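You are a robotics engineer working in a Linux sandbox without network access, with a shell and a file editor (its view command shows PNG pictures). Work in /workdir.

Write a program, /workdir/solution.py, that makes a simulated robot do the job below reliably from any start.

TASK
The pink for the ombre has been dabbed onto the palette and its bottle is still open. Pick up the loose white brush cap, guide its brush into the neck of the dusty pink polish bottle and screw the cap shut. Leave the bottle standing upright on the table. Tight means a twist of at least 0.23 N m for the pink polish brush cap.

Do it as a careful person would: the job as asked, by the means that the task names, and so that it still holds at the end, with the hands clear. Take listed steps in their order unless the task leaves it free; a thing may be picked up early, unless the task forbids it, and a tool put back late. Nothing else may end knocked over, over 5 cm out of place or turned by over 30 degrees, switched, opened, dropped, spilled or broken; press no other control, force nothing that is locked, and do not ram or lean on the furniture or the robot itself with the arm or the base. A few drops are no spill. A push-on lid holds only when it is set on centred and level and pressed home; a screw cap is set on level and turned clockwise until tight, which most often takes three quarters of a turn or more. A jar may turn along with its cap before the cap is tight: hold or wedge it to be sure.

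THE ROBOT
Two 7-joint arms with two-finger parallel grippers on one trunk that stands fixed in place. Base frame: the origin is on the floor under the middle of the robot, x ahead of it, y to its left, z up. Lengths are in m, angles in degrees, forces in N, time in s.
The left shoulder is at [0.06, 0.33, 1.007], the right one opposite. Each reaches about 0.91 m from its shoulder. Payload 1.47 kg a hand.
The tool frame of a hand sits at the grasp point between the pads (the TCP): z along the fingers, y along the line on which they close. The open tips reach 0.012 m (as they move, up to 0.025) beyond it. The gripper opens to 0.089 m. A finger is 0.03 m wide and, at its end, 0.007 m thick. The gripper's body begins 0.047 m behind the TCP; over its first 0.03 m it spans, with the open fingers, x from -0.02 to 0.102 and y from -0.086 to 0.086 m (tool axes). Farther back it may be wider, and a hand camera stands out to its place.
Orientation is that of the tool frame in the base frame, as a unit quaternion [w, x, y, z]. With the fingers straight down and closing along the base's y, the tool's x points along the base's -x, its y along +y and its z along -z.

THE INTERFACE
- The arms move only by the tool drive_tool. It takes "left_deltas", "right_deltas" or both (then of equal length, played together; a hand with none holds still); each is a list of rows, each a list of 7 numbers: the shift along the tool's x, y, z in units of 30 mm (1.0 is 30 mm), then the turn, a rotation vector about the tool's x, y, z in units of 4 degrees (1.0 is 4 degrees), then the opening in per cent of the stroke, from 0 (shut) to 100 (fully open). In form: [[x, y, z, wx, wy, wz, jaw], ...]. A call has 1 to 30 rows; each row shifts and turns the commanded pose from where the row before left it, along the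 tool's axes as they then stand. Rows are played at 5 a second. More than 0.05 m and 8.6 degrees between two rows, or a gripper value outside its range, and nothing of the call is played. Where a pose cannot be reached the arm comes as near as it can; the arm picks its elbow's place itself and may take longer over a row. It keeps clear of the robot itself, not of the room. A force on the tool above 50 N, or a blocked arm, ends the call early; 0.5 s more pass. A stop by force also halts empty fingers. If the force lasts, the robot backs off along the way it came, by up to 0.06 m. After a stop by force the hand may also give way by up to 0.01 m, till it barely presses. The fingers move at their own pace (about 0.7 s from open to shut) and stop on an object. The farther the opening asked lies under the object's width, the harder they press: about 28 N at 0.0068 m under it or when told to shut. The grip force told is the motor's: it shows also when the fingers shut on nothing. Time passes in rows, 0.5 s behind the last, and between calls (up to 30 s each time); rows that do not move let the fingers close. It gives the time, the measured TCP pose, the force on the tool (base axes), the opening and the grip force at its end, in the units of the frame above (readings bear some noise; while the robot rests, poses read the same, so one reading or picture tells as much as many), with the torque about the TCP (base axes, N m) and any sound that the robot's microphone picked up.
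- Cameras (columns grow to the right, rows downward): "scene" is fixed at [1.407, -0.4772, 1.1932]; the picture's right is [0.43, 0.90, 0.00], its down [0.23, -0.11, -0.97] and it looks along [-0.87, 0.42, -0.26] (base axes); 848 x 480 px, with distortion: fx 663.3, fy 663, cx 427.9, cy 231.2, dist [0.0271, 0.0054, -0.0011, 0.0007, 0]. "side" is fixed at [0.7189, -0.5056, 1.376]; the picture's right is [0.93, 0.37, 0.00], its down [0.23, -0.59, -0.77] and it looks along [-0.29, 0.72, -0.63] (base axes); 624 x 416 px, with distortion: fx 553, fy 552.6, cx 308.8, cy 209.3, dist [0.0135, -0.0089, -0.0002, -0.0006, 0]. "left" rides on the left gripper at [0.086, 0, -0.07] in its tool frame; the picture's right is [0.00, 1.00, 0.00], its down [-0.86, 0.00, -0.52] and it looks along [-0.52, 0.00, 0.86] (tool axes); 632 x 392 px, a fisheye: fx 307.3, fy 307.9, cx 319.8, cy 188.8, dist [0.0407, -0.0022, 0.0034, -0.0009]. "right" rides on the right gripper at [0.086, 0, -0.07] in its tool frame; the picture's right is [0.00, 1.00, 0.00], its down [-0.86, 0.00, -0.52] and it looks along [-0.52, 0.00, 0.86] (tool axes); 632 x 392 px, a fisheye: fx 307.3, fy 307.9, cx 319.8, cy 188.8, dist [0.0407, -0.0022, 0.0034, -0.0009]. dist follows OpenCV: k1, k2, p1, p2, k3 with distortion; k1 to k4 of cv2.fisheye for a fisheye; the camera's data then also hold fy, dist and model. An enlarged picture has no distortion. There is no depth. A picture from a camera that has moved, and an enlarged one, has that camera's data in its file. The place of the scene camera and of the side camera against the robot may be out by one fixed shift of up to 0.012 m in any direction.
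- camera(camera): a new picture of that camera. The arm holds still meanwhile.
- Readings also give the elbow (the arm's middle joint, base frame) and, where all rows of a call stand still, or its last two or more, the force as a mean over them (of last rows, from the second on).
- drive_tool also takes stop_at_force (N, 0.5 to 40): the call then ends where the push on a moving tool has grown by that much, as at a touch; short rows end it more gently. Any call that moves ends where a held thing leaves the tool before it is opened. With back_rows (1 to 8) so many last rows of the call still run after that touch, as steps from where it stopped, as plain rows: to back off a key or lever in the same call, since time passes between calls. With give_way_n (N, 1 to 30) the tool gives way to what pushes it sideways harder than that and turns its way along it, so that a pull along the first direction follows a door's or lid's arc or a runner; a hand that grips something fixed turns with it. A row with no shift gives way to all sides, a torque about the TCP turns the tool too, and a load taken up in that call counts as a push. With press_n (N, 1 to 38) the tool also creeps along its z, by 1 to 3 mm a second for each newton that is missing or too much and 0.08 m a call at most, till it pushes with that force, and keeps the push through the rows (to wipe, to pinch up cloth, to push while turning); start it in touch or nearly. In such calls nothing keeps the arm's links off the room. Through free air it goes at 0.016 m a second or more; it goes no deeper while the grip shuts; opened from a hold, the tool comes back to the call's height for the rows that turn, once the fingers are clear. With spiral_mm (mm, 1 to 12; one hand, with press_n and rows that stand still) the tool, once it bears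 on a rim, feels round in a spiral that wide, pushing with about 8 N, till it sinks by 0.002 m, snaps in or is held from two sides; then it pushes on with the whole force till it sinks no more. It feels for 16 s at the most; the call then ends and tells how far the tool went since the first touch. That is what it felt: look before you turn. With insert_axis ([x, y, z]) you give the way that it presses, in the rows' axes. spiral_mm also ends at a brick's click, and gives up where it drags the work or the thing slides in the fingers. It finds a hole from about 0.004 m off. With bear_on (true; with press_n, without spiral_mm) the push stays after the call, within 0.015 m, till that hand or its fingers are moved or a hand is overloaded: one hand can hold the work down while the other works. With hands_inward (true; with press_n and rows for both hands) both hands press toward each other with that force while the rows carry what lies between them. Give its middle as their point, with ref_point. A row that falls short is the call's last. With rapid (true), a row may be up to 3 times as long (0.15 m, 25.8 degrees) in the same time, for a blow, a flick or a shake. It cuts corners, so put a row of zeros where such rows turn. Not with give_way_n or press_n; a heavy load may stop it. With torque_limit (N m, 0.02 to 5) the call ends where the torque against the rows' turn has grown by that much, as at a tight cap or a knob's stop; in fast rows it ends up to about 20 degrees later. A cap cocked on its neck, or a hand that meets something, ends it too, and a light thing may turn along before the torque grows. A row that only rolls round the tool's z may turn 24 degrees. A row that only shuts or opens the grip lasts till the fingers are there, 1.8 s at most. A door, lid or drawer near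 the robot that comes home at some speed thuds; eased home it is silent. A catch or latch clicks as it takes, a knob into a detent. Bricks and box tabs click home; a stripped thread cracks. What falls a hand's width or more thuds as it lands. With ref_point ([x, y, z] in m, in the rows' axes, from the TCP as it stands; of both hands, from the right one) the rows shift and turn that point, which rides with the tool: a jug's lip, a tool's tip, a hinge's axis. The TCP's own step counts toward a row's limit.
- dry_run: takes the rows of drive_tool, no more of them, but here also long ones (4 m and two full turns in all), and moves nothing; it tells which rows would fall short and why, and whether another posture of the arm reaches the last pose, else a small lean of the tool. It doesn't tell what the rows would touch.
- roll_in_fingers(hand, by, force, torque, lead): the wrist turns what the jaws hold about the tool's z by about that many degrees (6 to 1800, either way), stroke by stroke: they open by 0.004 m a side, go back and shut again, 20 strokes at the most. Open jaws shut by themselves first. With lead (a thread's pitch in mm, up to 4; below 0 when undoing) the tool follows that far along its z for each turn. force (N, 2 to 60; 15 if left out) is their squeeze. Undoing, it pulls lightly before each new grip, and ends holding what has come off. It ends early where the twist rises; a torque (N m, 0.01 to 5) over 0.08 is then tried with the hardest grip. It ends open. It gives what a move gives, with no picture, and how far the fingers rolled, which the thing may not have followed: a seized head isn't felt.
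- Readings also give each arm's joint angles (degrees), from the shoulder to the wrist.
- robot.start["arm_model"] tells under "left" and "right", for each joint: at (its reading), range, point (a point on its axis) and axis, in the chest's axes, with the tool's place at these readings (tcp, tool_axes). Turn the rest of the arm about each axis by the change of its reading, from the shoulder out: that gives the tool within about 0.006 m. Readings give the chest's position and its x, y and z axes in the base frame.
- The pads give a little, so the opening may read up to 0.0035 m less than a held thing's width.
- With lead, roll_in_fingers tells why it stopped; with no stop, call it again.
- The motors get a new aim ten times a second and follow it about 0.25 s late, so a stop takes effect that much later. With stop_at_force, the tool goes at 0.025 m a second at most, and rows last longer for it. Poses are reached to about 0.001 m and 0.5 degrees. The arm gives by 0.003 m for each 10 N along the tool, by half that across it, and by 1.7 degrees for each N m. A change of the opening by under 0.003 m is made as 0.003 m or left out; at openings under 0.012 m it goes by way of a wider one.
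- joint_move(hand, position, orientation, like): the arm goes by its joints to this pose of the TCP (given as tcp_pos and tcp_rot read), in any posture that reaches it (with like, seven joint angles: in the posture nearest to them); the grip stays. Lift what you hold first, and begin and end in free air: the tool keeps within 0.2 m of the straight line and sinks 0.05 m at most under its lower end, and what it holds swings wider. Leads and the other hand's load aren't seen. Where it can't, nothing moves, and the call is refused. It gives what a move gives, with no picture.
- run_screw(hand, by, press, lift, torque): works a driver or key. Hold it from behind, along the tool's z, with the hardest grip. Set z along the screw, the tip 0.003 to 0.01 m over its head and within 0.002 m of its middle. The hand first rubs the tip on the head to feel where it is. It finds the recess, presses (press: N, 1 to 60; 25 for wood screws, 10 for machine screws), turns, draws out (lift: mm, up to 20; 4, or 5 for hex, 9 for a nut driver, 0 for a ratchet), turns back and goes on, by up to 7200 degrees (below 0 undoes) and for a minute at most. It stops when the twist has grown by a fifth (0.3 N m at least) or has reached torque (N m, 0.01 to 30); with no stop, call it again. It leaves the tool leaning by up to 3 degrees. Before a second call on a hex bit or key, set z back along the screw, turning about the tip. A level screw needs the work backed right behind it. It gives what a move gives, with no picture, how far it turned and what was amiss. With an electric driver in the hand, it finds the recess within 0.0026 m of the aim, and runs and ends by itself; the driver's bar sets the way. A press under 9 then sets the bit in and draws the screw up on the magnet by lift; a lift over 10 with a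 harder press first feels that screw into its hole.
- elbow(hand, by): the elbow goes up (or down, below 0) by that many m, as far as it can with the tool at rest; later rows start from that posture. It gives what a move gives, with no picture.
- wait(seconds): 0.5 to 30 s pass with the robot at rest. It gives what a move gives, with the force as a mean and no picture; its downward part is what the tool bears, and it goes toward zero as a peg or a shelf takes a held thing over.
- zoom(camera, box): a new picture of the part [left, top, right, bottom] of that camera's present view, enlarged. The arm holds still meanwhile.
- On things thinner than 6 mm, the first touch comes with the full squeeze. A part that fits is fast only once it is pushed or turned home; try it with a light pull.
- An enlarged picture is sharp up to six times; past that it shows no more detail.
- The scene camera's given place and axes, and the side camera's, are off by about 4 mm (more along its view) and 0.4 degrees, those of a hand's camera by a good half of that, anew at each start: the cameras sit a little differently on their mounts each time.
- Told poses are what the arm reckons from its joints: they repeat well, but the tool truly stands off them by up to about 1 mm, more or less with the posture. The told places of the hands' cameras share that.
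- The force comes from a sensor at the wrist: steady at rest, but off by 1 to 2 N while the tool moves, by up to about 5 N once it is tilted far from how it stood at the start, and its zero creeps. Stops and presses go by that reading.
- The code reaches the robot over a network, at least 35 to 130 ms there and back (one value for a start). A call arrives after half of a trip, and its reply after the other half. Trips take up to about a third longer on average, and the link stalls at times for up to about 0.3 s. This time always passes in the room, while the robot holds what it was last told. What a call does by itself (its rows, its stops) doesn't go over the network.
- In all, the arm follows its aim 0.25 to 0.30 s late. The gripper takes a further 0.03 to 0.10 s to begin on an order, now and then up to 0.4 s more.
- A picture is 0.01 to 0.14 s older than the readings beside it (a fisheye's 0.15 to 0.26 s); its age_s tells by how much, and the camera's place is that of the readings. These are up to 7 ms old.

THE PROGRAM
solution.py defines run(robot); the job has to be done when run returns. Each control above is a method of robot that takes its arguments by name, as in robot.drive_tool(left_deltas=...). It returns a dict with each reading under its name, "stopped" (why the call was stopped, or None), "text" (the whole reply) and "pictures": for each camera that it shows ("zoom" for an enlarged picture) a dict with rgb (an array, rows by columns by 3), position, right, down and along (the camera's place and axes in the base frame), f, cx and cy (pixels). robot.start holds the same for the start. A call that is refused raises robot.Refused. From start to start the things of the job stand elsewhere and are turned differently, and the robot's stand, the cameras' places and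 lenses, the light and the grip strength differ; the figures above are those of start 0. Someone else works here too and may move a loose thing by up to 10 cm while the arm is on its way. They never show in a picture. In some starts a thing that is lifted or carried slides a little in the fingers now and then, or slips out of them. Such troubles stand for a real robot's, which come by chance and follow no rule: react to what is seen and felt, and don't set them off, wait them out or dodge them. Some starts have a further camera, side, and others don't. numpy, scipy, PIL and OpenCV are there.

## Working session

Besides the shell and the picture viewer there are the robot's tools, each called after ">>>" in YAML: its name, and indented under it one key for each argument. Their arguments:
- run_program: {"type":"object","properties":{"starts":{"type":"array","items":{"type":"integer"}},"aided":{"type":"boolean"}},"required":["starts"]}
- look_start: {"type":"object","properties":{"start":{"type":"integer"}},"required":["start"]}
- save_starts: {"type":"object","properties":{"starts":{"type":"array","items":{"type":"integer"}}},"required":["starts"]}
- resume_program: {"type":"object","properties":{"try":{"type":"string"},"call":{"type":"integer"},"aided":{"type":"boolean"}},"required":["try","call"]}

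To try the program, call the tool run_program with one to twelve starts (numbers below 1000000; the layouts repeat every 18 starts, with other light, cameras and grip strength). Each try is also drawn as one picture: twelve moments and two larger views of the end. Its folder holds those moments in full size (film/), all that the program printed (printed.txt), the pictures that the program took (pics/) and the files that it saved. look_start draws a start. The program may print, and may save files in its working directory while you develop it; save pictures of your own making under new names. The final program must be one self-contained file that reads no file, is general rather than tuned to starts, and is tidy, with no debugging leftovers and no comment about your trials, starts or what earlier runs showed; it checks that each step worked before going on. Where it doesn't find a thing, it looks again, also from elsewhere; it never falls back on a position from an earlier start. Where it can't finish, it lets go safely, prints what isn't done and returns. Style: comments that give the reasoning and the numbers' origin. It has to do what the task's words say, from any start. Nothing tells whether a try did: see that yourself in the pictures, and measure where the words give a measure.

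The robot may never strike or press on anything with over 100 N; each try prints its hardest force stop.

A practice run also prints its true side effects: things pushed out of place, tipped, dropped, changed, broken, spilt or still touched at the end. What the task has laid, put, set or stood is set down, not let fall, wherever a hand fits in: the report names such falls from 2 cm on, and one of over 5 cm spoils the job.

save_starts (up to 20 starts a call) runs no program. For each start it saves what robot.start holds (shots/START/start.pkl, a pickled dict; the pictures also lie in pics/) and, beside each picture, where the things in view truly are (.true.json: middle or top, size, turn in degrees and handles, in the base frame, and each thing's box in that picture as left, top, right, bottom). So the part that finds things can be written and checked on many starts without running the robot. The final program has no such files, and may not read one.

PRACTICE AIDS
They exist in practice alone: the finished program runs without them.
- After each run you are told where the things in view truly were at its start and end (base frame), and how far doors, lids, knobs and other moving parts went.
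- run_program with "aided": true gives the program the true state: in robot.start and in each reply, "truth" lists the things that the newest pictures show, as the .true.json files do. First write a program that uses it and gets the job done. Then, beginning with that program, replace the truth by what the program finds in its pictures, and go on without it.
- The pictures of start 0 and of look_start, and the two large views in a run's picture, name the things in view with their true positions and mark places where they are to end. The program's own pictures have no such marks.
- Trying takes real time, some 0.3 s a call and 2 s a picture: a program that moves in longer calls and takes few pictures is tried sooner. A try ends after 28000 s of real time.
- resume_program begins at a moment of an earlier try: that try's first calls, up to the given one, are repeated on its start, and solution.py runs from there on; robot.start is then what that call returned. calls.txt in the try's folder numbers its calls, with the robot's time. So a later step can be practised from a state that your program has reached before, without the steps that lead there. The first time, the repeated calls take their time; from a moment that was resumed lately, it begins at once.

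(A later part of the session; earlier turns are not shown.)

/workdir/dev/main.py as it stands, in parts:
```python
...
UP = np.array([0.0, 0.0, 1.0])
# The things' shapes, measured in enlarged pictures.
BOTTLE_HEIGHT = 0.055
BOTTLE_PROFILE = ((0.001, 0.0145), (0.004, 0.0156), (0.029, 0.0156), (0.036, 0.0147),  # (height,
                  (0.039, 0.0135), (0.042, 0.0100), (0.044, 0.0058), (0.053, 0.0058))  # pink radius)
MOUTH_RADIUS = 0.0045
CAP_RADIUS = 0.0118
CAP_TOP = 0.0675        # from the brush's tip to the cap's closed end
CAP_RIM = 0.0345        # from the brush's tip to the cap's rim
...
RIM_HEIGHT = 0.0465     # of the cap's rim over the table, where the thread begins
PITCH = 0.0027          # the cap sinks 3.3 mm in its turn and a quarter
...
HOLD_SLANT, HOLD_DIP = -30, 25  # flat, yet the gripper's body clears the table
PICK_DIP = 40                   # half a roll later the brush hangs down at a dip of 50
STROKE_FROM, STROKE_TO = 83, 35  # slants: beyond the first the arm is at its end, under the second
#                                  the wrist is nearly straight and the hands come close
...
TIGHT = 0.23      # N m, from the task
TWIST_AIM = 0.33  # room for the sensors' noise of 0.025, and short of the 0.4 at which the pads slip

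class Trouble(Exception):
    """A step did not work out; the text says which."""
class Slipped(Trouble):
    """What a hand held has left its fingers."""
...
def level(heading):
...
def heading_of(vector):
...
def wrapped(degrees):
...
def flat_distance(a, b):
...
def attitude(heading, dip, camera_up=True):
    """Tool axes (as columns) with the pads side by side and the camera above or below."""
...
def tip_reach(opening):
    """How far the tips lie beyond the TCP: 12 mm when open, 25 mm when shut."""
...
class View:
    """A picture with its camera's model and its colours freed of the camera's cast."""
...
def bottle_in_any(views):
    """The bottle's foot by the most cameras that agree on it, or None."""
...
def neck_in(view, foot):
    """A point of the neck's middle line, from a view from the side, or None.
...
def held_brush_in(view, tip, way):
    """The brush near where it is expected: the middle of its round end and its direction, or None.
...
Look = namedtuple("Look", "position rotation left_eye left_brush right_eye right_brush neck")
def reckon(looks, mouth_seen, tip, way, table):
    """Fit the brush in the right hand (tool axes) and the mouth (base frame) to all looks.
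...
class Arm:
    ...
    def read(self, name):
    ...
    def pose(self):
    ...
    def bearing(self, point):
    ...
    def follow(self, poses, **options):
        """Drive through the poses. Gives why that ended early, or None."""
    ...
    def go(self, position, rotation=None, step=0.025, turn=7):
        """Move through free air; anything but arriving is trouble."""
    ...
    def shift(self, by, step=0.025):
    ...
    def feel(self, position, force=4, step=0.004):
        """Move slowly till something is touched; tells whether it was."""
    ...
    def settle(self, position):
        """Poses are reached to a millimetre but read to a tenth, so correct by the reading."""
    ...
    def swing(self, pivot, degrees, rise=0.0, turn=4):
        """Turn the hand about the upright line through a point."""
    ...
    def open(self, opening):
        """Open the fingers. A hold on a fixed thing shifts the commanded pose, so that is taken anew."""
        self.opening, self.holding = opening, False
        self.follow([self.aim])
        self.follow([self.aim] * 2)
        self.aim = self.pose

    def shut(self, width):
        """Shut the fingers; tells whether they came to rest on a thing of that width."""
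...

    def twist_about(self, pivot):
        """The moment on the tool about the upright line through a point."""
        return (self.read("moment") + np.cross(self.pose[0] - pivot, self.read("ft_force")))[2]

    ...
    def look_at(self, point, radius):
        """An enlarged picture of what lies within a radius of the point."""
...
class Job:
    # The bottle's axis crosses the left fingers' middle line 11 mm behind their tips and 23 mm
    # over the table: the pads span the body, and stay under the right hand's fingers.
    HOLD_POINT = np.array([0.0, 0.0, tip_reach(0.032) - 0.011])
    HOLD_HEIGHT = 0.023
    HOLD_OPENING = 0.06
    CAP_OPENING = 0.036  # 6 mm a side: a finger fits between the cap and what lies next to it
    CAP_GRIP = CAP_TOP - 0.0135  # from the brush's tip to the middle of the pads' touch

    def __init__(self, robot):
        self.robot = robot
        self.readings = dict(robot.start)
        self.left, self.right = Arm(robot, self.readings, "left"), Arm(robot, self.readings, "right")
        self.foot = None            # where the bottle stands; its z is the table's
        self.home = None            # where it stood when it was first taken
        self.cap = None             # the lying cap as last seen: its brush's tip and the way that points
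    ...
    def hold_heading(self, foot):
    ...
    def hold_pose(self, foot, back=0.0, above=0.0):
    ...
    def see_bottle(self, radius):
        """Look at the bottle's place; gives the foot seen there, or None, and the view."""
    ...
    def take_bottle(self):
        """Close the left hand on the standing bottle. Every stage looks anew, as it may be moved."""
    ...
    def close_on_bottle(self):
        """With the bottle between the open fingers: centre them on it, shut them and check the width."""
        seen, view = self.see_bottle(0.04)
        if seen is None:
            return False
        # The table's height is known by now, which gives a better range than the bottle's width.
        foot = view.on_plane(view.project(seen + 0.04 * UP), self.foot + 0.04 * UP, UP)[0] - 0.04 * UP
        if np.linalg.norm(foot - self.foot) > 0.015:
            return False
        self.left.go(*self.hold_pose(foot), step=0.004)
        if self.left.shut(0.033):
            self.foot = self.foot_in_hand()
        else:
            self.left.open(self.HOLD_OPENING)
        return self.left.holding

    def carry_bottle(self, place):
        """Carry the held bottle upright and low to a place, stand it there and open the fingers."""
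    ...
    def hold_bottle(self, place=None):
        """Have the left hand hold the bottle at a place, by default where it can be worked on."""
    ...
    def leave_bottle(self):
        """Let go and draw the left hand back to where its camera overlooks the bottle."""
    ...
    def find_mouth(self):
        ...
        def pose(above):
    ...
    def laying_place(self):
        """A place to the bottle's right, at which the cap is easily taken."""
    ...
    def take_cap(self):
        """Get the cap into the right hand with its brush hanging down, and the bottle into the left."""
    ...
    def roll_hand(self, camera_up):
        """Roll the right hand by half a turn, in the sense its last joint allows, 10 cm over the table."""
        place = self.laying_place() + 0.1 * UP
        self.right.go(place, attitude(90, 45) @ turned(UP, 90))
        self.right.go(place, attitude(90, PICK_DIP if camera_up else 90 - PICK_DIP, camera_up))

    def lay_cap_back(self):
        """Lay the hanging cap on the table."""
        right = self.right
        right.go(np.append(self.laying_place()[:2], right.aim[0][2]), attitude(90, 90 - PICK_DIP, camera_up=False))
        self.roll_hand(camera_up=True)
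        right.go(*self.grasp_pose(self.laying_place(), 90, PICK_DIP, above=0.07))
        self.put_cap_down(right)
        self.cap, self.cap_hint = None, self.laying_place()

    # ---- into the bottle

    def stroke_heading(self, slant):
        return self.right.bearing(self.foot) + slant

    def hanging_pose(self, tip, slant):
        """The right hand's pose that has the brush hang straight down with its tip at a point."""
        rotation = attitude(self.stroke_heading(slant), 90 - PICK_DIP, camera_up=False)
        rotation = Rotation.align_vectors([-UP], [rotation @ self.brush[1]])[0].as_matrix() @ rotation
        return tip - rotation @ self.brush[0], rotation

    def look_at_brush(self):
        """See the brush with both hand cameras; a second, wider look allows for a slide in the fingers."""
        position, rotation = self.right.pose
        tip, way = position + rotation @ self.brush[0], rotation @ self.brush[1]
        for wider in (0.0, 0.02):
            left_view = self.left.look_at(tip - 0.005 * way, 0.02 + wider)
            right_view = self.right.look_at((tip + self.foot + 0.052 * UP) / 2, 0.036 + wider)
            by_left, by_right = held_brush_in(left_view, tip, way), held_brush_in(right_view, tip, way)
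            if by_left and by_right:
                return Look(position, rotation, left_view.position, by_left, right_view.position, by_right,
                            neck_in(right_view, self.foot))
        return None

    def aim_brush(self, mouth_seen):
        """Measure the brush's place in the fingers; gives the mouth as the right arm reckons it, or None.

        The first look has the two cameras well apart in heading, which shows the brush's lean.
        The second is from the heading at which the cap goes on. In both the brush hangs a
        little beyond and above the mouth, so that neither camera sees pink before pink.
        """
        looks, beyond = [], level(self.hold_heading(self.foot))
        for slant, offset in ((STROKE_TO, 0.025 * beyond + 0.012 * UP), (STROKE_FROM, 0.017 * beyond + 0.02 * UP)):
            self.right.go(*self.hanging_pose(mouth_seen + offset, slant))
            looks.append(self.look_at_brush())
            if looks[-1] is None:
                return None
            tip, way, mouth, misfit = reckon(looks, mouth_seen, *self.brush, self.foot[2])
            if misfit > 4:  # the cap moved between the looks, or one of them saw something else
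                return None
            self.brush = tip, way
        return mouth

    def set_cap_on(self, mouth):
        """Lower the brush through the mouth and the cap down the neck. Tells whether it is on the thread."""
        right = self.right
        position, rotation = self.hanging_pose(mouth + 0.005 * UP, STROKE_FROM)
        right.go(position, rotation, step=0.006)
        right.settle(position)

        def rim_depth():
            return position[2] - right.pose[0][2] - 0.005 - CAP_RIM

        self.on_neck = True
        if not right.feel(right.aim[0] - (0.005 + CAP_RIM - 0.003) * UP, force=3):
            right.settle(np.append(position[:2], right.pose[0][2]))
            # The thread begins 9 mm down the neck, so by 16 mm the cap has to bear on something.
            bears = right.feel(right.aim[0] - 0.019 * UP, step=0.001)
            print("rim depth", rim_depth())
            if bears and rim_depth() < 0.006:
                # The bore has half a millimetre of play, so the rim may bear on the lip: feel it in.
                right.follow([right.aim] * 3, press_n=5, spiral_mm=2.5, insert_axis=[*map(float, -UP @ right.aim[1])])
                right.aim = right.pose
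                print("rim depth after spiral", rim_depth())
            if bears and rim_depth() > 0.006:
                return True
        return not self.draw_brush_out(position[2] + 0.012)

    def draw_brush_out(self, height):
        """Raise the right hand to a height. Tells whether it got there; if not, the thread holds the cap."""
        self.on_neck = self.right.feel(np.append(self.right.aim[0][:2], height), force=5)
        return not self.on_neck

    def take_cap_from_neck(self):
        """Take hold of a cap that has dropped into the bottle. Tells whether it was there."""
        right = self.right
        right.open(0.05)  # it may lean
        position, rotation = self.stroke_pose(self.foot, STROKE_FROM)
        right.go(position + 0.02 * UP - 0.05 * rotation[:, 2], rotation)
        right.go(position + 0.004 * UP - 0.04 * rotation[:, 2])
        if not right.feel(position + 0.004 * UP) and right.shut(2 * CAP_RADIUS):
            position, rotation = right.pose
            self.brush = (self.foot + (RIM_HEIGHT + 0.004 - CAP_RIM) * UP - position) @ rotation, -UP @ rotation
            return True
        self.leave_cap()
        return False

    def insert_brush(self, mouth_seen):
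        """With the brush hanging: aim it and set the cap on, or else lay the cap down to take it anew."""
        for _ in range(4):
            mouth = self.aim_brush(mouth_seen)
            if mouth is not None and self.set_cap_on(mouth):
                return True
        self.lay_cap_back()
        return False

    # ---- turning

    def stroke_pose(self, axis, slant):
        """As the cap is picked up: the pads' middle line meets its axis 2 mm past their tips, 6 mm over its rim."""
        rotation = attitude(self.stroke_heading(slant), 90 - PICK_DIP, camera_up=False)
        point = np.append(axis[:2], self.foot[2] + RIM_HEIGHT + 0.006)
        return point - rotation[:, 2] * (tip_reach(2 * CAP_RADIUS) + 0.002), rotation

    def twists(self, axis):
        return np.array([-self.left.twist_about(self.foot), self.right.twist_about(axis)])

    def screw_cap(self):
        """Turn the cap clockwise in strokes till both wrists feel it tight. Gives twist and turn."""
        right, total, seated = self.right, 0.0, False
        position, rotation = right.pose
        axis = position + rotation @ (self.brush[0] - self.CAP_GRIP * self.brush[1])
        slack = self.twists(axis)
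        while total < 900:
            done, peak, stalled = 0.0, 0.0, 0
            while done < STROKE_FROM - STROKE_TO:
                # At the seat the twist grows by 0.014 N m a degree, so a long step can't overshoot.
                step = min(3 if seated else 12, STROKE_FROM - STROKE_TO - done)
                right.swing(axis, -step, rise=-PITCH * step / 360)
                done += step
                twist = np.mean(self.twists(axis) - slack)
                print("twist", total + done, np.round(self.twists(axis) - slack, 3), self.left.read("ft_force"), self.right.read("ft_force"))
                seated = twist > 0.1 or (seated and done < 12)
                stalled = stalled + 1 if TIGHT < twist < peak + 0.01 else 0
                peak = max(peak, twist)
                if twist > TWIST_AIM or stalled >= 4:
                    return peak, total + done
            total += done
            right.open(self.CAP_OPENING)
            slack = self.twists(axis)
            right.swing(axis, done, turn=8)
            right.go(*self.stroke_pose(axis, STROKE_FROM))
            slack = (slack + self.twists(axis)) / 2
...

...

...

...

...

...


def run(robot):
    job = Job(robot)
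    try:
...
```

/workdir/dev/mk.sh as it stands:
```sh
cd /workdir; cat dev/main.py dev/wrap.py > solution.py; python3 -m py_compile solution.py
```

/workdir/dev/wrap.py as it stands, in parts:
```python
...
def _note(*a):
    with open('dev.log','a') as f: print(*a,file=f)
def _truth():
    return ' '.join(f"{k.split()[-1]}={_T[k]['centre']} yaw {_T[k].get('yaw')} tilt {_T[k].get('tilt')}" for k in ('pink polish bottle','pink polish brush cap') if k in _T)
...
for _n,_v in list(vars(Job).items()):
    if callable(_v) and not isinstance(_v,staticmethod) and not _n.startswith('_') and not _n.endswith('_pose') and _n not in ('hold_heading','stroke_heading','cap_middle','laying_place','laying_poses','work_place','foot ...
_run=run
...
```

```bash
cd /workdir; cp dev/main.py dev/main_v2.py
python3 - <<'EOF'
import re
s=open('/workdir/dev/main.py').read()
def rep(a,b,n=1):
    global s
    assert s.count(a)==n,(a,s.count(a))
    s=s.replace(a,b)

rep('''    def twist_about(self, pivot):''','''    def rest(self):
        """Stand still in free air, where the measured pose is the commanded one, and take that anew."""
        self.follow([self.aim])
        self.aim = self.pose

    def twist_about(self, pivot):''')
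rep('''        self.opening, self.holding = opening, False
        self.follow([self.aim])
        self.follow([self.aim] * 2)
        self.aim = self.pose
''','''        self.opening, self.holding = opening, False
        self.follow([self.aim])
        self.rest()
''')
rep('''    # The bottle's axis crosses the left fingers' middle line 11 mm behind their tips and 23 mm''','''    # The bottle's axis crosses the left fingers' middle line 11 mm behind their tips and 21 mm''')
rep("HOLD_HEIGHT = 0.023","HOLD_HEIGHT = 0.021")
rep("CAP_GRIP = CAP_TOP - 0.0135","CAP_GRIP = CAP_TOP - 0.012")

a=s.index("    # ---- into the bottle"); b=s.index("def run(robot):")
s=s[:a]+'''    # ---- into the bottle

    def stroke_heading(self):
        return self.right.bearing(self.foot) + STROKE_FROM

    def aim_heading(self):
        """The hand cameras' lines of sight cross at 40 degrees, so between them they see any miss."""
        return self.hold_heading(self.foot) + 140

    def hanging_pose(self, tip, heading):
        """The right hand's pose that has the brush hang straight down with its tip at a point."""
        rotation = attitude(heading, HANG_DIP, camera_up=False)
        rotation = Rotation.align_vectors([-UP], [rotation @ self.brush[1]])[0].as_matrix() @ rotation
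        return tip - rotation @ self.brush[0], rotation

    def look_at_brush(self):
        """See the brush with both hand cameras; a second, wider look allows for a slide in the fingers."""
        position, rotation = self.right.pose
        tip, way = position + rotation @ self.brush[0], rotation @ self.brush[1]
        for wider in (0.0, 0.02):
            left_view = self.left.look_at(tip - 0.005 * way, 0.02 + wider)
            right_view = self.right.look_at((tip + self.foot + 0.052 * UP) / 2, 0.036 + wider)
            by_left, by_right = held_brush_in(left_view, tip, way), held_brush_in(right_view, tip, way)
            if by_left and by_right:
                return Look(position, rotation, left_view.position, by_left, right_view.position, by_right,
                            neck_in(right_view, self.foot))
        return None

    def aim_brush(self, mouth_seen):
        """Measure the brush's place in the fingers; gives the mouth as the right arm reckons it, or None.

        The first look has the brush well clear of the bottle. The second, from another heading,
        has it right over the mouth, yet so high that neither camera sees pink before pink.
        """
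        looks, mouth = [], mouth_seen
        for heading, beyond in ((self.stroke_heading(), 0.02), (self.aim_heading(), 0.0)):
            tip = mouth + beyond * level(self.hold_heading(self.foot)) + 0.02 * UP
            self.right.go(*self.hanging_pose(tip, heading))
            looks.append(self.look_at_brush())
            if looks[-1] is None:
                return None
            tip, way, mouth, misfit = reckon(looks, mouth_seen, *self.brush, self.foot[2])
            if misfit > 4:  # the cap moved between the looks, or one of them saw something else
                return None
            self.brush = tip, way
        return mouth

    def set_cap_on(self, mouth):
        """Lower the brush through the mouth and the cap down the neck. Tells whether it is on the thread."""
        right = self.right
        position, rotation = self.hanging_pose(mouth + 0.005 * UP, self.aim_heading())
        right.go(position, rotation, step=0.006)
        right.settle(position)

        def rim_depth():
            return position[2] - right.pose[0][2] - 0.005 - CAP_RIM

        self.on_neck = True
        if not right.feel(right.aim[0] - (0.005 + CAP_RIM - 0.003) * UP, force=3):
            right.settle(np.append(position[:2], right.pose[0][2]))
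            # The thread begins 7 mm down the neck, so by 16 mm the cap has to bear on something.
            if right.feel(right.aim[0] - 0.019 * UP, step=0.001):
                touch = rim_depth()
                if touch < 0.0045:
                    # The bore has half a millimetre of play, so the rim may bear on the lip: feel it in.
                    right.follow([right.aim] * 3, press_n=5, spiral_mm=2.5,
                                 insert_axis=[*map(float, -UP @ right.aim[1])])
                    right.aim = right.pose
                print("rim depth", touch, rim_depth())
                if rim_depth() - min(touch, 0) > 0.0045:
                    return True
        return not self.draw_brush_out(position[2] + 0.015)

    def draw_brush_out(self, height):
        """Raise the right hand to a height. Tells whether it got there; if not, the thread holds the cap."""
        self.on_neck = self.right.feel(np.append(self.right.aim[0][:2], height), force=5)
        if self.on_neck:  # the pull has lifted the bottle a little, so stand it down again
            self.right.open(self.CAP_OPENING)
            self.left.open(self.HOLD_OPENING)
            self.left.go(*self.hold_pose(self.foot), step=0.004)
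            if not self.left.shut(BOTTLE_WIDTH):
                raise Trouble("the left hand lost the bottle")
        return not self.on_neck

    def take_cap_from_neck(self):
        """Take hold of a cap that sits loose in the bottle. Tells whether it was there."""
        right = self.right
        right.open(0.05)  # it may lean
        position, rotation = self.stroke_pose(self.foot)
        right.go(position + 0.02 * UP - 0.05 * rotation[:, 2], rotation)
        right.go(position + 0.004 * UP - 0.04 * rotation[:, 2])
        if not right.feel(position + 0.004 * UP) and right.shut(2 * CAP_RADIUS):
            position, rotation = right.pose
            self.brush = (self.foot + (RIM_HEIGHT + 0.004 - CAP_RIM) * UP - position) @ rotation, -UP @ rotation
            return True
        self.leave_cap()
        return False

    def insert_brush(self, mouth_seen):
        """With the brush hanging: aim it and set the cap on. Gives a point of the thread's axis, or None."""
        for _ in range(4):
            mouth = self.aim_brush(mouth_seen)
            if mouth is not None and self.set_cap_on(mouth):
                return mouth
        self.lay_cap_back()  # to take it anew
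        return None

    # ---- turning

    def stroke_pose(self, axis):
        """Where a stroke begins. The cap's axis crosses the fingers' middle line 6 mm behind their
        tips and 19 mm over its rim: that puts 18 mm of it between the pads, and their low corners
        some 7 mm over the left hand's fingers."""
        rotation = attitude(self.stroke_heading(), HANG_DIP, camera_up=False)
        point = np.append(axis[:2], self.foot[2] + RIM_HEIGHT + 0.019)
        return point - rotation[:, 2] * (tip_reach(2 * CAP_RADIUS) - 0.006), rotation

    def twist(self):
        """The clockwise twist on the bottle, with the sensor's zero error still in it."""
        return -self.left.twist_about(self.foot)

    def grip_for_stroke(self, axis):
        """Let go of the cap, swing back and grip it again. Gives the sensor's zero, read meanwhile."""
        right = self.right
        position, rotation = self.stroke_pose(axis)
        right.open(self.CAP_OPENING)
        zeros = [self.twist()]
        back = wrapped(self.stroke_heading() - heading_of(right.aim[1][:, 2]))
        right.swing(axis, back, rise=position[2] - right.aim[0][2], turn=8)
        zeros.append(self.twist())
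        right.rest()
        zeros.append(self.twist())
        right.go(position, rotation, step=0.004)
        zeros.append(self.twist())
        if not right.shut(2 * CAP_RADIUS):
            raise Slipped("the cap is no longer on the bottle")
        return np.mean(zeros)

    def stroke(self, axis, at_seat):
        """One clockwise stroke. Gives its turn, its last twist and whether that ended it."""
        zero, turn, twists = self.grip_for_stroke(axis), 0, []
        while turn < STROKE_FROM - STROKE_TO:
            # At the seat the twist grows by 0.014 N m a degree, so even a long step can't overshoot.
            step = min(3 if at_seat else 12, STROKE_FROM - STROKE_TO - turn)
            self.right.swing(axis, -step, rise=-PITCH * step / 360)
            turn += step
            twists.append(self.twist() - zero)
            print("twist", turn, round(twists[-1], 3), self.left.read("ft_force"), self.right.read("ft_force"))
            at_seat = at_seat or twists[-1] > SEAT_TWIST
            # Under a weak grip the pads slip short of the aim; a mean of six readings needs less margin.
            if twists[-1] > TWIST_AIM or sum(twists[-6:]) / 6 > TIGHT + 0.03:
                return turn, twists[-1], True
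        return turn, twists[-1], False

    def screw_cap(self, axis):
        """Turn the cap till it is tight, and again from a fresh grip to be sure. Tells whether it got so."""
        total, twist, firm_strokes = 0, 0.0, 0
        while firm_strokes < 2 and total < 750:  # the thread takes 455 degrees
            turn, twist, firm = self.stroke(axis, at_seat=twist > SEAT_TWIST)
            total += turn
            firm_strokes = firm_strokes + 1 if firm else 0
        print("total", total, twist, firm_strokes)
        return firm_strokes == 2

    def leave_cap(self):
        right = self.right
        right.open(0.045)
        right.shift(-0.05 * right.aim[1][:, 2], step=0.01)
        right.go(self.laying_place() + 0.16 * UP, attitude(90, HANG_DIP, camera_up=False))

    # ---- all of it

    def put_cap_on(self):
        """From wherever the cap is, bring it onto the thread. Gives a point of that one's axis, or None."""
        self.hold_bottle()
        camera_down = self.right.aim[1][2, 0] < -0.3  # so the cap has been over the bottle
        if camera_down and self.find_mouth() is None and self.take_cap_from_neck():
            if not self.draw_brush_out(self.right.aim[0][2] + 0.06):
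                return self.foot
            self.right.shift(0.025 * level(self.hold_heading(self.foot)))
        else:
            self.take_cap()
        mouth_seen = self.find_mouth()
        return self.insert_brush(self.foot + BOTTLE_HEIGHT * UP if mouth_seen is None else mouth_seen)

    def recover(self):
        """After the cap has slipped away: note where that was, and draw the empty hand back."""
        holder = min((self.left, self.right), key=lambda arm: arm.read("gripper_width"))
        self.cap, self.cap_hint, self.on_neck = None, np.append(holder.pose[0][:2], self.foot[2]), False
        holder.opening = self.CAP_OPENING
        holder.shift(-0.08 * holder.aim[1][:, 2])

    def close_bottle(self):
        for _ in range(6):
            try:
                axis = self.put_cap_on()
                if axis is not None:
                    tight = self.screw_cap(axis)
                    self.leave_cap()
                    if tight:
                        return
            except Slipped:
                self.recover()
        raise Trouble("the cap could not be screwed on")

    def do(self):
        self.foot = bottle_in_any([View(picture) for picture in self.robot.start["pictures"].values()])
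        self.take_bottle()
        self.home = self.foot
        self.close_bottle()
        if flat_distance(self.foot, self.home) > 0.02:
            self.carry_bottle(self.home)
        self.leave_bottle()
        print("final", self.see_bottle(0.05)[0])


'''+s[b:]
rep('''PICK_DIP = 40                   # half a roll later the brush hangs down at a dip of 50
''','''PICK_DIP, HANG_DIP = 40, 50     # a cap taken lying hangs straight down after half a roll
''')
s=s.replace("90 - PICK_DIP","HANG_DIP")
rep("self.left.shut(0.033)","self.left.shut(BOTTLE_WIDTH)")
rep('''BOTTLE_HEIGHT = 0.055
''','''BOTTLE_HEIGHT = 0.055
BOTTLE_WIDTH = 0.033
''')
rep('''TWIST_AIM = 0.33 ''','''SEAT_TWIST = 0.1  # four times the sensor's noise; on the way down the thread runs free
TWIST_AIM = 0.33 ''')
open('/workdir/dev/main.py','w').write(s)

w=open('/workdir/dev/wrap.py').read()
w=w.replace("def _truth():","_print=print\ndef print(*a,**k):\n    if 'file' in k: return _print(*a,**k)\n    _note('PRINT',*a)\n    if str(a[0]).startswith(('Not','Done')): _print(*a)\ndef _truth():")
w=w.replace("'hold_heading','stroke_heading',","'hold_heading','stroke_heading','aim_heading','twist',")
open('/workdir/dev/wrap.py','w').write(w)
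EOF
sh dev/mk.sh
cat > dev/sum.py <<'EOF'
import sys,glob,re,numpy as np
for run in sorted(glob.glob(f'/workdir/runs/{sys.argv[1]}*')):
    try: log=open(run+'/dev.log').read()
    except FileNotFoundError: print(run,'no log'); continue
    n=lambda k: len(re.findall(r'^> '+k+r'\b',log,re.M))
    t=re.findall(r't=([\d.]+)',log)[-1]
    depth=[(round(float(a)*1000,1),round(float(b)*1000,1)) for a,b in re.findall(r'PRINT rim depth (\S+) (\S+)',log)]
    went=[np.round(np.array(eval(x))*1000,1).tolist() for x in re.findall(r'first touch: (\[.*?\])',log)]
    tw=re.findall(r'PRINT twist (\S+) (\S+) \[(.*?)\] \[(.*?)\]',log)
    F=np.array([[float(v) for v in x[2].split()] for x in tw]) if tw else np.zeros((1,3))
    T=np.array([float(x[1]) for x in tw]) if tw else np.zeros(1)
    mis=[round(float(x),1) for x in re.findall(r'reckon.*float64\((.*?)\)',log)]
    g=[float(x) for x in re.findall(r'g=([\d.]+)',log)]
    print(run[14:],f't={t} g={np.median([x for x in g if x>10] or [0]):.0f}',' '.join(f'{k}={n(k)}' for k in ('take_bottle','straddle','search_bottle','carry_bottle','search_cap','grab_cap','lay_cap_handy','aim_brush','set_cap_on','draw_brush_out','take_cap_from_neck','lay_cap_back','recover','screw_cap') if n(k)>(k in('take_bottle','straddle','search_cap','grab_cap','aim_brush','set_cap_on','screw_cap'))))
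    print('    misfit',mis,'depth',depth,'went',went,'Frange',np.round(np.ptp(F,axis=0),1),'early max',round(T[:30].max(),2),'peak',T.max(),re.findall(r'PRINT total (.*)',log),re.findall(r'PRINT (Not.*)',log),re.findall(r'TROUBLE (.*)',log)[:1])
EOF
```

```text
(no output)
```

>>> run_program:
  starts: [0,1,3,4,5,6]
  aided: true

```text
start 0: the program ran to its end; ended at 193 s after 172 calls; force stops 0; side effects: none; picture: runs/018_start0/film.png
truly, at the start (base frame, m): pink polish bottle middle [0.561, 0.102, 0.787], turned 25.0 degrees; pink polish brush cap middle [0.71, -0.165, 0.772], turned 90.0 degrees; red nail tip middle [0.775, 0.244, 0.79], turned -170.0 degrees; ombre sponge middle [0.77, -0.175, 0.768]; tip stand middle [0.78, 0.245, 0.775], turned -170.0 degrees; dotting tool middle [0.723, 0.39, 0.764], turned 179.0 degrees
truly, at the end (base frame, m): pink polish bottle middle [0.56, 0.1, 0.787], turned 27.0 degrees; pink polish brush cap middle [0.56, 0.1, 0.803], turned 7.0 degrees; acrylic palette middle [0.8, -0.046, 0.764], turned -82.0 degrees; ombre sponge middle [0.77, -0.175, 0.768]; top gel brush cap middle [0.925, -0.155, 0.803], turned -82.0 degrees; red nail tip middle [0.775, 0.244, 0.79], turned -170.0 degrees; dotting tool middle [0.723, 0.39, 0.764], turned 179.0 degrees; tip stand middle [0.78, 0.245, 0.775], turned -170.0 degrees; bare nail tip middle [0.962, 0.017, 0.801], turned 175.0 degrees; base gel brush cap middle [0.975, -0.085, 0.803], turned -102.0 degrees; liner brush middle [0.74, 0.395, 0.764], turned -178.0 degrees; bare nail tip middle [0.962, 0.051, 0.801], turned -177.0 degrees; tip stand middle [0.968, 0.017, 0.785], turned 175.0 degrees; base gel bottle middle [0.975,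 -0.085, 0.787], turned -102.0 degrees; tip stand middle [0.968, 0.051, 0.785], turned -177.0 degrees; bare nail tip middle [0.962, 0.085, 0.801], turned -179.0 degrees
truly, parts that move: filter drawer slides from 0 (shut) to 132 (open) mm: -0 at the start, -0 to -0 on the way, -0 at the end; collector switch slides from 0 (shut) to 16 (open) mm: 0 at the start, 0 to 0 on the way, 0 at the end; pump dish slides from 0 (shut) to 6 (open) mm: -0 at the start, -0 to -0 on the way, -0 at the end

start 1: the program ran to its end; ended at 221 s after 194 calls; force stops 0; side effects: none; picture: runs/018_start1/film.png
truly, at the start (base frame, m): pink polish bottle middle [0.674, 0.062, 0.787], turned 91.0 degrees; pink polish brush cap middle [0.71, -0.165, 0.772], turned 90.0 degrees; ombre sponge middle [0.77, -0.175, 0.768]; red nail tip middle [0.775, 0.244, 0.79], turned -170.0 degrees; tip stand middle [0.78, 0.245, 0.775], turned -170.0 degrees; acrylic palette middle [0.8, -0.046, 0.764], turned -82.0 degrees; dotting tool middle [0.722, 0.39, 0.764], turned 179.0 degrees
truly, at the end (base frame, m): pink polish bottle middle [0.673, 0.065, 0.787], turned 82.0 degrees; pink polish brush cap middle [0.673, 0.065, 0.803], turned -6.0 degrees; ombre sponge middle [0.77, -0.175, 0.768]; acrylic palette middle [0.8, -0.046, 0.764], turned -82.0 degrees; red nail tip middle [0.775, 0.244, 0.79], turned -170.0 degrees; tip stand middle [0.78, 0.245, 0.775], turned -170.0 degrees; dotting tool middle [0.722, 0.39, 0.764], turned 179.0 degrees; bare nail tip middle [0.844, 0.25, 0.79], turned 175.0 degrees; liner brush middle [0.74, 0.395, 0.764], turned -178.0 degrees; tip stand middle [0.85, 0.25, 0.775], turned 175.0 degrees; base gel brush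 cap middle [0.975, -0.085, 0.803], turned -102.0 degrees; filter drawer middle [0.858, -0.37, 0.802], slid to -0.0 (shut 0.0, open 0.132); pleated filter middle [0.873, -0.37, 0.806], turned -90.0 degrees; base gel bottle middle [0.975, -0.085, 0.787], turned -102.0 degrees; bare nail tip middle [0.962, 0.017, 0.801], turned 175.0 degrees; tip stand middle [0.968, 0.017, 0.785], turned 175.0 degrees
truly, parts that move: filter drawer slides from 0 (shut) to 132 (open) mm: -0 at the start, -0 to -0 on the way, -0 at the end; collector switch slides from 0 (shut) to 16 (open) mm: 0 at the start, 0 to 0 on the way, 0 at the end

start 3: the program ran to its end; ended at 217 s after 187 calls; force stops 0; side effects: none; picture: runs/018_start3/film.png
truly, at the start (base frame, m): pink polish bottle middle [0.695, 0.074, 0.787], turned -100.0 degrees; pink polish brush cap middle [0.71, -0.115, 0.772], turned 90.0 degrees; ombre sponge middle [0.77, -0.125, 0.768]; red nail tip middle [0.775, 0.294, 0.79], turned -170.0 degrees; tip stand middle [0.78, 0.295, 0.775], turned -170.0 degrees; acrylic palette middle [0.8, 0.004, 0.764], turned -82.0 degrees
truly, at the end (base frame, m): pink polish bottle middle [0.696, 0.075, 0.787], turned -106.0 degrees; pink polish brush cap middle [0.696, 0.075, 0.803], turned 1.0 degrees; ombre sponge middle [0.77, -0.125, 0.768]; red nail tip middle [0.775, 0.294, 0.79], turned -170.0 degrees; acrylic palette middle [0.8, 0.004, 0.764], turned -82.0 degrees; tip stand middle [0.78, 0.295, 0.775], turned -170.0 degrees; bare nail tip middle [0.845, 0.3, 0.79], turned 175.0 degrees; top gel brush cap middle [0.925, -0.105, 0.803], turned -82.0 degrees; tip stand middle [0.85, 0.3, 0.775], turned 175.0 degrees;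 dotting tool middle [0.723, 0.44, 0.764], turned 179.0 degrees; top gel bottle middle [0.925, -0.105, 0.787], turned -82.0 degrees; filter drawer middle [0.858, -0.32, 0.802], slid to -0.0 (shut 0.0, open 0.132); liner brush middle [0.74, 0.445, 0.764], turned -178.0 degrees; pleated filter middle [0.873, -0.32, 0.806], turned -90.0 degrees; dust collector middle [0.885, -0.32, 0.793], turned -90.0 degrees; base gel brush cap middle [0.975, -0.035, 0.803], turned -102.0 degrees
truly, parts that move: filter drawer slides from 0 (shut) to 132 (open) mm: -0 at the start, -0 to -0 on the way, -0 at the end; sanding band turns from 0 (shut) to 360 (open) degrees: -0 at the start, -0 to -0 on the way, -0 at the end; file switch slides from 0 (shut) to 12 (open) mm: -0 at the start, -0 to -0 on the way, -0 at the end; file speed ring turns from 0 (shut) to 120 (open) degrees: 60 at the start, 60 to 60 on the way, 60 at the end

start 4: the program ran to its end; ended at 201 s after 168 calls; force stops 0; side effects: none; picture: runs/018_start4/film.png
truly, at the start (base frame, m): pink polish bottle middle [0.586, 0.058, 0.787], turned 162.0 degrees
truly, at the end (base frame, m): pink polish bottle middle [0.586, 0.058, 0.787], turned 161.0 degrees; pink polish brush cap middle [0.586, 0.058, 0.803], turned 0.0 degrees; ombre sponge middle [0.82, -0.175, 0.768]; acrylic palette middle [0.85, -0.046, 0.764], turned -82.0 degrees; red nail tip middle [0.825, 0.244, 0.79], turned -170.0 degrees; tip stand middle [0.83, 0.245, 0.775], turned -170.0 degrees; dotting tool middle [0.773, 0.39, 0.764], turned 179.0 degrees; liner brush middle [0.79, 0.395, 0.764], turned -178.0 degrees; filter drawer middle [0.908, -0.37, 0.802], slid to -0.0 (shut 0.0, open 0.132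); base gel brush cap middle [1.025, -0.085, 0.803], turned -102.0 degrees; pleated filter middle [0.923, -0.37, 0.806], turned -90.0 degrees; bare nail tip middle [1.012, 0.017, 0.801], turned 175.0 degrees; base gel bottle middle [1.025, -0.085, 0.787], turned -102.0 degrees; bare nail tip middle [0.895, 0.25, 0.79], turned 175.0 degrees; tip stand middle [1.018, 0.017, 0.785], turned 175.0 degrees; bare nail tip middle [1.012, 0.051, 0.801], turned -177.0 degrees
truly, parts that move: filter drawer slides from 0 (shut) to 132 (open) mm: -0 at the start, -0 to -0 on the way, -0 at the end

start 5: the program ran to its end; ended at 198 s after 172 calls; force stops 0; side effects: none; picture: runs/018_start5/film.png
truly, at the start (base frame, m): pink polish bottle middle [0.543, 0.081, 0.787], turned 145.0 degrees; pink polish brush cap middle [0.71, -0.115, 0.772], turned 90.0 degrees; ombre sponge middle [0.77, -0.125, 0.768]; red nail tip middle [0.775, 0.294, 0.79], turned -170.0 degrees
truly, at the end (base frame, m): pink polish bottle middle [0.542, 0.081, 0.787], turned 142.0 degrees; pink polish brush cap middle [0.542, 0.081, 0.803], turned -1.0 degrees; ombre sponge middle [0.77, -0.125, 0.768]; acrylic palette middle [0.8, 0.004, 0.764], turned -82.0 degrees; filter drawer middle [0.858, -0.32, 0.802], slid to -0.0 (shut 0.0, open 0.132); red nail tip middle [0.775, 0.294, 0.79], turned -170.0 degrees; base gel brush cap middle [0.975, -0.035, 0.803], turned -102.0 degrees; pleated filter middle [0.873, -0.32, 0.806], turned -90.0 degrees; pump dish middle [0.985, -0.155, 0.856], slid to -0.0 (shut 0.0, open 0.006); base gel bottle middle [0.975, -0.035, 0.787], turned -102.0 degrees; tip stand middle [0.78, 0.295, 0.775], turned -170.0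 degrees; bare nail tip middle [0.963, 0.067, 0.801], turned 175.0 degrees; dotting tool middle [0.723, 0.44, 0.764], turned 179.0 degrees; tip stand middle [0.968, 0.067, 0.785], turned 175.0 degrees; dust collector middle [0.885, -0.32, 0.793], turned -90.0 degrees; bare nail tip middle [0.962, 0.101, 0.801], turned -177.0 degrees
truly, parts that move: filter drawer slides from 0 (shut) to 132 (open) mm: -0 at the start, -0 to -0 on the way, -0 at the end; collector switch slides from 0 (shut) to 16 (open) mm: 0 at the start, 0 to 0 on the way, 0 at the end; sanding band turns from 0 (shut) to 360 (open) degrees: -0 at the start, -0 to -0 on the way, -0 at the end; file speed ring turns from 0 (shut) to 120 (open) degrees: 60 at the start, 60 to 60 on the way, 60 at the end; pump dish slides from 0 (shut) to 6 (open) mm: -0 at the start, -0 to -0 on the way, -0 at the end

start 6: the program ran to its end; ended at 242 s after 204 calls; force stops 0; side effects: none; picture: runs/018_start6/film.png
truly, at the start (base frame, m): pink polish bottle middle [0.77, 0.193, 0.787], turned -104.0 degrees; pink polish brush cap middle [0.71, -0.115, 0.772], turned 90.0 degrees
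truly, at the end (base frame, m): pink polish bottle middle [0.77, 0.19, 0.787], turned -101.0 degrees; red nail tip middle [0.775, 0.294, 0.79], turned -170.0 degrees; ombre sponge middle [0.77, -0.125, 0.768]; pink polish brush cap middle [0.77, 0.19, 0.803], turned -86.0 degrees; tip stand middle [0.78, 0.295, 0.775], turned -170.0 degrees; dotting tool middle [0.722, 0.44, 0.764], turned 179.0 degrees; liner brush middle [0.74, 0.445, 0.764], turned -178.0 degrees; bare nail tip middle [0.844, 0.3, 0.79], turned 175.0 degrees; acrylic palette middle [0.8, 0.004, 0.764], turned -82.0 degrees; tip stand middle [0.85, 0.3, 0.775], turned 175.0 degrees; top gel brush cap middle [0.925, -0.105, 0.803], turned -82.0 degrees; long timer button middle [0.94, 0.41, 0.865], slid to -0.0 (shut 0.0, open 0.003); top gel bottle middle [0.925, -0.105, 0.787], turned -82.0 degrees; filter drawer middle [0.858, -0.32, 0.802], slid to -0.0 (shut 0.0, open 0.132); gel pot lid middle [0.95, 0.29, 0.785], turned -80.0 degrees; pleated filter middle [0.873, -0.32, 0.806], turned -90.0 degrees
truly, parts that move: filter drawer slides from 0 (shut) to 132 (open) mm: -0 at the start, -0 to -0 on the way, -0 at the end; collector switch slides from 0 (shut) to 16 (open) mm: 0 at the start, 0 to 0 on the way, 0 at the end; sanding band turns from 0 (shut) to 360 (open) degrees: -0 at the start, -0 to -0 on the way, -0 at the end; file speed ring turns from 0 (shut) to 120 (open) degrees: 60 at the start, 60 to 60 on the way, 60 at the end; long timer button slides from 0 (shut) to 3 (open) mm: -0 at the start, -0 to -0 on the way, -0 at the end; pump dish slides from 0 (shut) to 6 (open) mm: -0 at the start, -0 to -0 on the way, -0 at the end
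```

```bash
cd /workdir; python3 dev/sum.py 018; for s in 0 1 3 4 5 6; do echo "== $s"; grep "PRINT twist" runs/018_start$s/dev.log | awk '{printf "%s:%s ",$3,$4}'; echo; done
```

```text
018_start0 t=192.9 g=28 
    misfit [0.6, 0.6] depth [(-0.0, 6.8)] went [[0.5, 0.3, -6.7]] Frange [3.1 2.4 2.2] early max 0.12 peak 0.35 ['444 0.34956803449441987 2'] [] []
018_start1 t=221.3 g=28 carry_bottle=2
    misfit [0.5, 1.2] depth [(6.3, 6.3)] went [] Frange [3.5 2.1 0.9] early max 0.12 peak 0.433 ['468 0.43266513772527887 2'] [] []
018_start3 t=216.5 g=28 carry_bottle=2
    misfit [0.9, 1.1] depth [(7.9, 7.9)] went [] Frange [2.4 2.8 1. ] early max 0.09 peak 0.367 ['462 0.36676840591978 2'] [] []
018_start4 t=200.7 g=27 
    misfit [1.6, 1.9] depth [(0.1, 6.6)] went [[0.0, 1.3, -6.6]] Frange [3.4 2.6 2. ] early max 0.05 peak 0.372 ['447 0.3719925378115602 2'] [] []
018_start5 t=197.9 g=28 
    misfit [0.4, 1.0] depth [(-2.2, 4.5)] went [[-0.4, 1.7, -6.5]] Frange [3.3 2.7 1.5] early max 0.03 peak 0.371 ['450 0.37075651127347914 2'] [] []
018_start6 t=242.4 g=28 carry_bottle=2
    misfit [0.9, 1.5] depth [(4.6, 4.6)] went [] Frange [2.7 3.4 1.5] early max 0.07 peak 0.375 ['543 0.3752398999534717 2'] [] []
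== 0
12:0.048 24:0.043 36:0.048 48:-0.014 12:0.044 24:0.012 36:-0.001 48:0.022 12:0.05 24:0.019 36:0.122 39:0.113 42:0.049 45:0.042 48:0.022 12:0.008 24:-0.01 36:-0.004 48:0.055 12:-0.01 24:-0.066 36:-0.036 48:-0.047 12:0.002 24:-0.011 36:0.009 48:0.007 12:0.029 24:0.053 36:0.03 48:0.007 12:-0.018 24:0.045 36:0.017 48:0.017 12:0.053 24:-0.005 36:0.039 48:0.139 3:0.213 6:0.271 9:0.346 3:0.35 
== 1
12:0.02 24:-0.007 36:-0.01 48:0.009 12:0.019 24:0.045 36:0.035 48:0.05 12:-0.001 24:-0.007 36:0.006 48:0.013 12:0.006 24:0.027 36:0.023 48:0.04 12:0.029 24:-0.008 36:-0.086 48:-0.024 12:0.039 24:0.117 27:0.056 30:0.025 33:0.057 36:0.066 39:0.025 42:0.04 45:0.041 48:0.047 12:0.036 24:0.041 36:0.053 48:0.057 12:-0.028 24:-0.04 36:-0.05 48:-0.01 12:0.04 24:0.03 36:0.041 48:0.153 3:0.131 6:0.196 9:0.234 12:0.28 15:0.308 18:0.177 21:0.293 24:0.326 3:0.329 6:0.247 9:0.283 12:0.433 
== 3
12:-0.001 24:-0.002 36:-0.002 48:-0.007 12:-0.009 24:0.01 36:-0.024 48:-0.019 12:0.014 24:-0.028 36:-0.014 48:0.005 12:-0.018 24:-0.018 36:-0.012 48:-0.038 12:0.043 24:0.031 36:0.041 48:0.008 12:-0.013 24:-0.008 36:0.003 48:-0.014 12:0.088 24:0.066 36:0.03 48:0.058 12:0.006 24:0.024 36:0.017 48:0.016 12:-0.033 24:-0.017 36:-0.001 48:0.103 3:0.198 6:0.228 9:0.29 12:0.193 15:0.114 18:0.175 21:0.247 24:0.357 3:0.302 6:0.367 
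== 4
12:-0.011 24:0.005 36:0.01 48:0.002 12:0.034 24:0.046 36:0.017 48:0.006 12:0.01 24:0.042 36:-0.009 48:0.037 12:0.002 24:0.009 36:0.008 48:0.014 12:-0.006 24:-0.002 36:0.012 48:0.044 12:0.021 24:0.032 36:0.022 48:0.019 12:-0.012 24:0.006 36:0.006 48:0.012 12:0.015 24:0.005 36:0.013 48:0.035 12:-0.024 24:0.007 36:0.003 48:0.154 3:0.219 6:0.266 9:0.318 12:0.356 3:0.372 
== 5
12:0.031 24:0.02 36:-0.014 48:0.019 12:0.012 24:0.016 36:0.011 48:-0.003 12:0.033 24:0.011 36:-0.007 48:0.016 12:-0.004 24:-0.006 36:0.018 48:0.017 12:0.026 24:-0.006 36:-0.028 48:-0.003 12:0.014 24:0.016 36:-0.006 48:-0.008 12:0.003 24:-0.011 36:0.027 48:0.013 12:0.013 24:0.014 36:0.017 48:-0.015 12:-0.025 24:0.003 36:0.026 48:0.17 3:0.197 6:0.249 9:0.29 12:0.321 15:0.341 3:0.371 
== 6
12:0.051 24:0.043 36:0.042 48:0.051 12:0.032 24:0.029 36:0.045 48:0.021 12:0.044 24:0.069 36:-0.009 48:0.057 12:-0.004 24:0.006 36:-0.057 48:-0.007 12:-0.018 24:-0.023 36:0.005 48:-0.022 12:0.004 24:0.058 36:0.012 48:0.033 12:-0.0 24:0.022 36:0.002 48:-0.013 12:0.046 24:0.037 36:-0.005 48:0.034 12:0.069 24:0.01 36:0.042 48:0.046 12:0.022 24:0.006 36:0.037 48:0.033 12:-0.025 24:-0.003 36:-0.001 48:0.134 3:0.229 6:0.245 9:0.349 3:0.297 6:0.375 
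```

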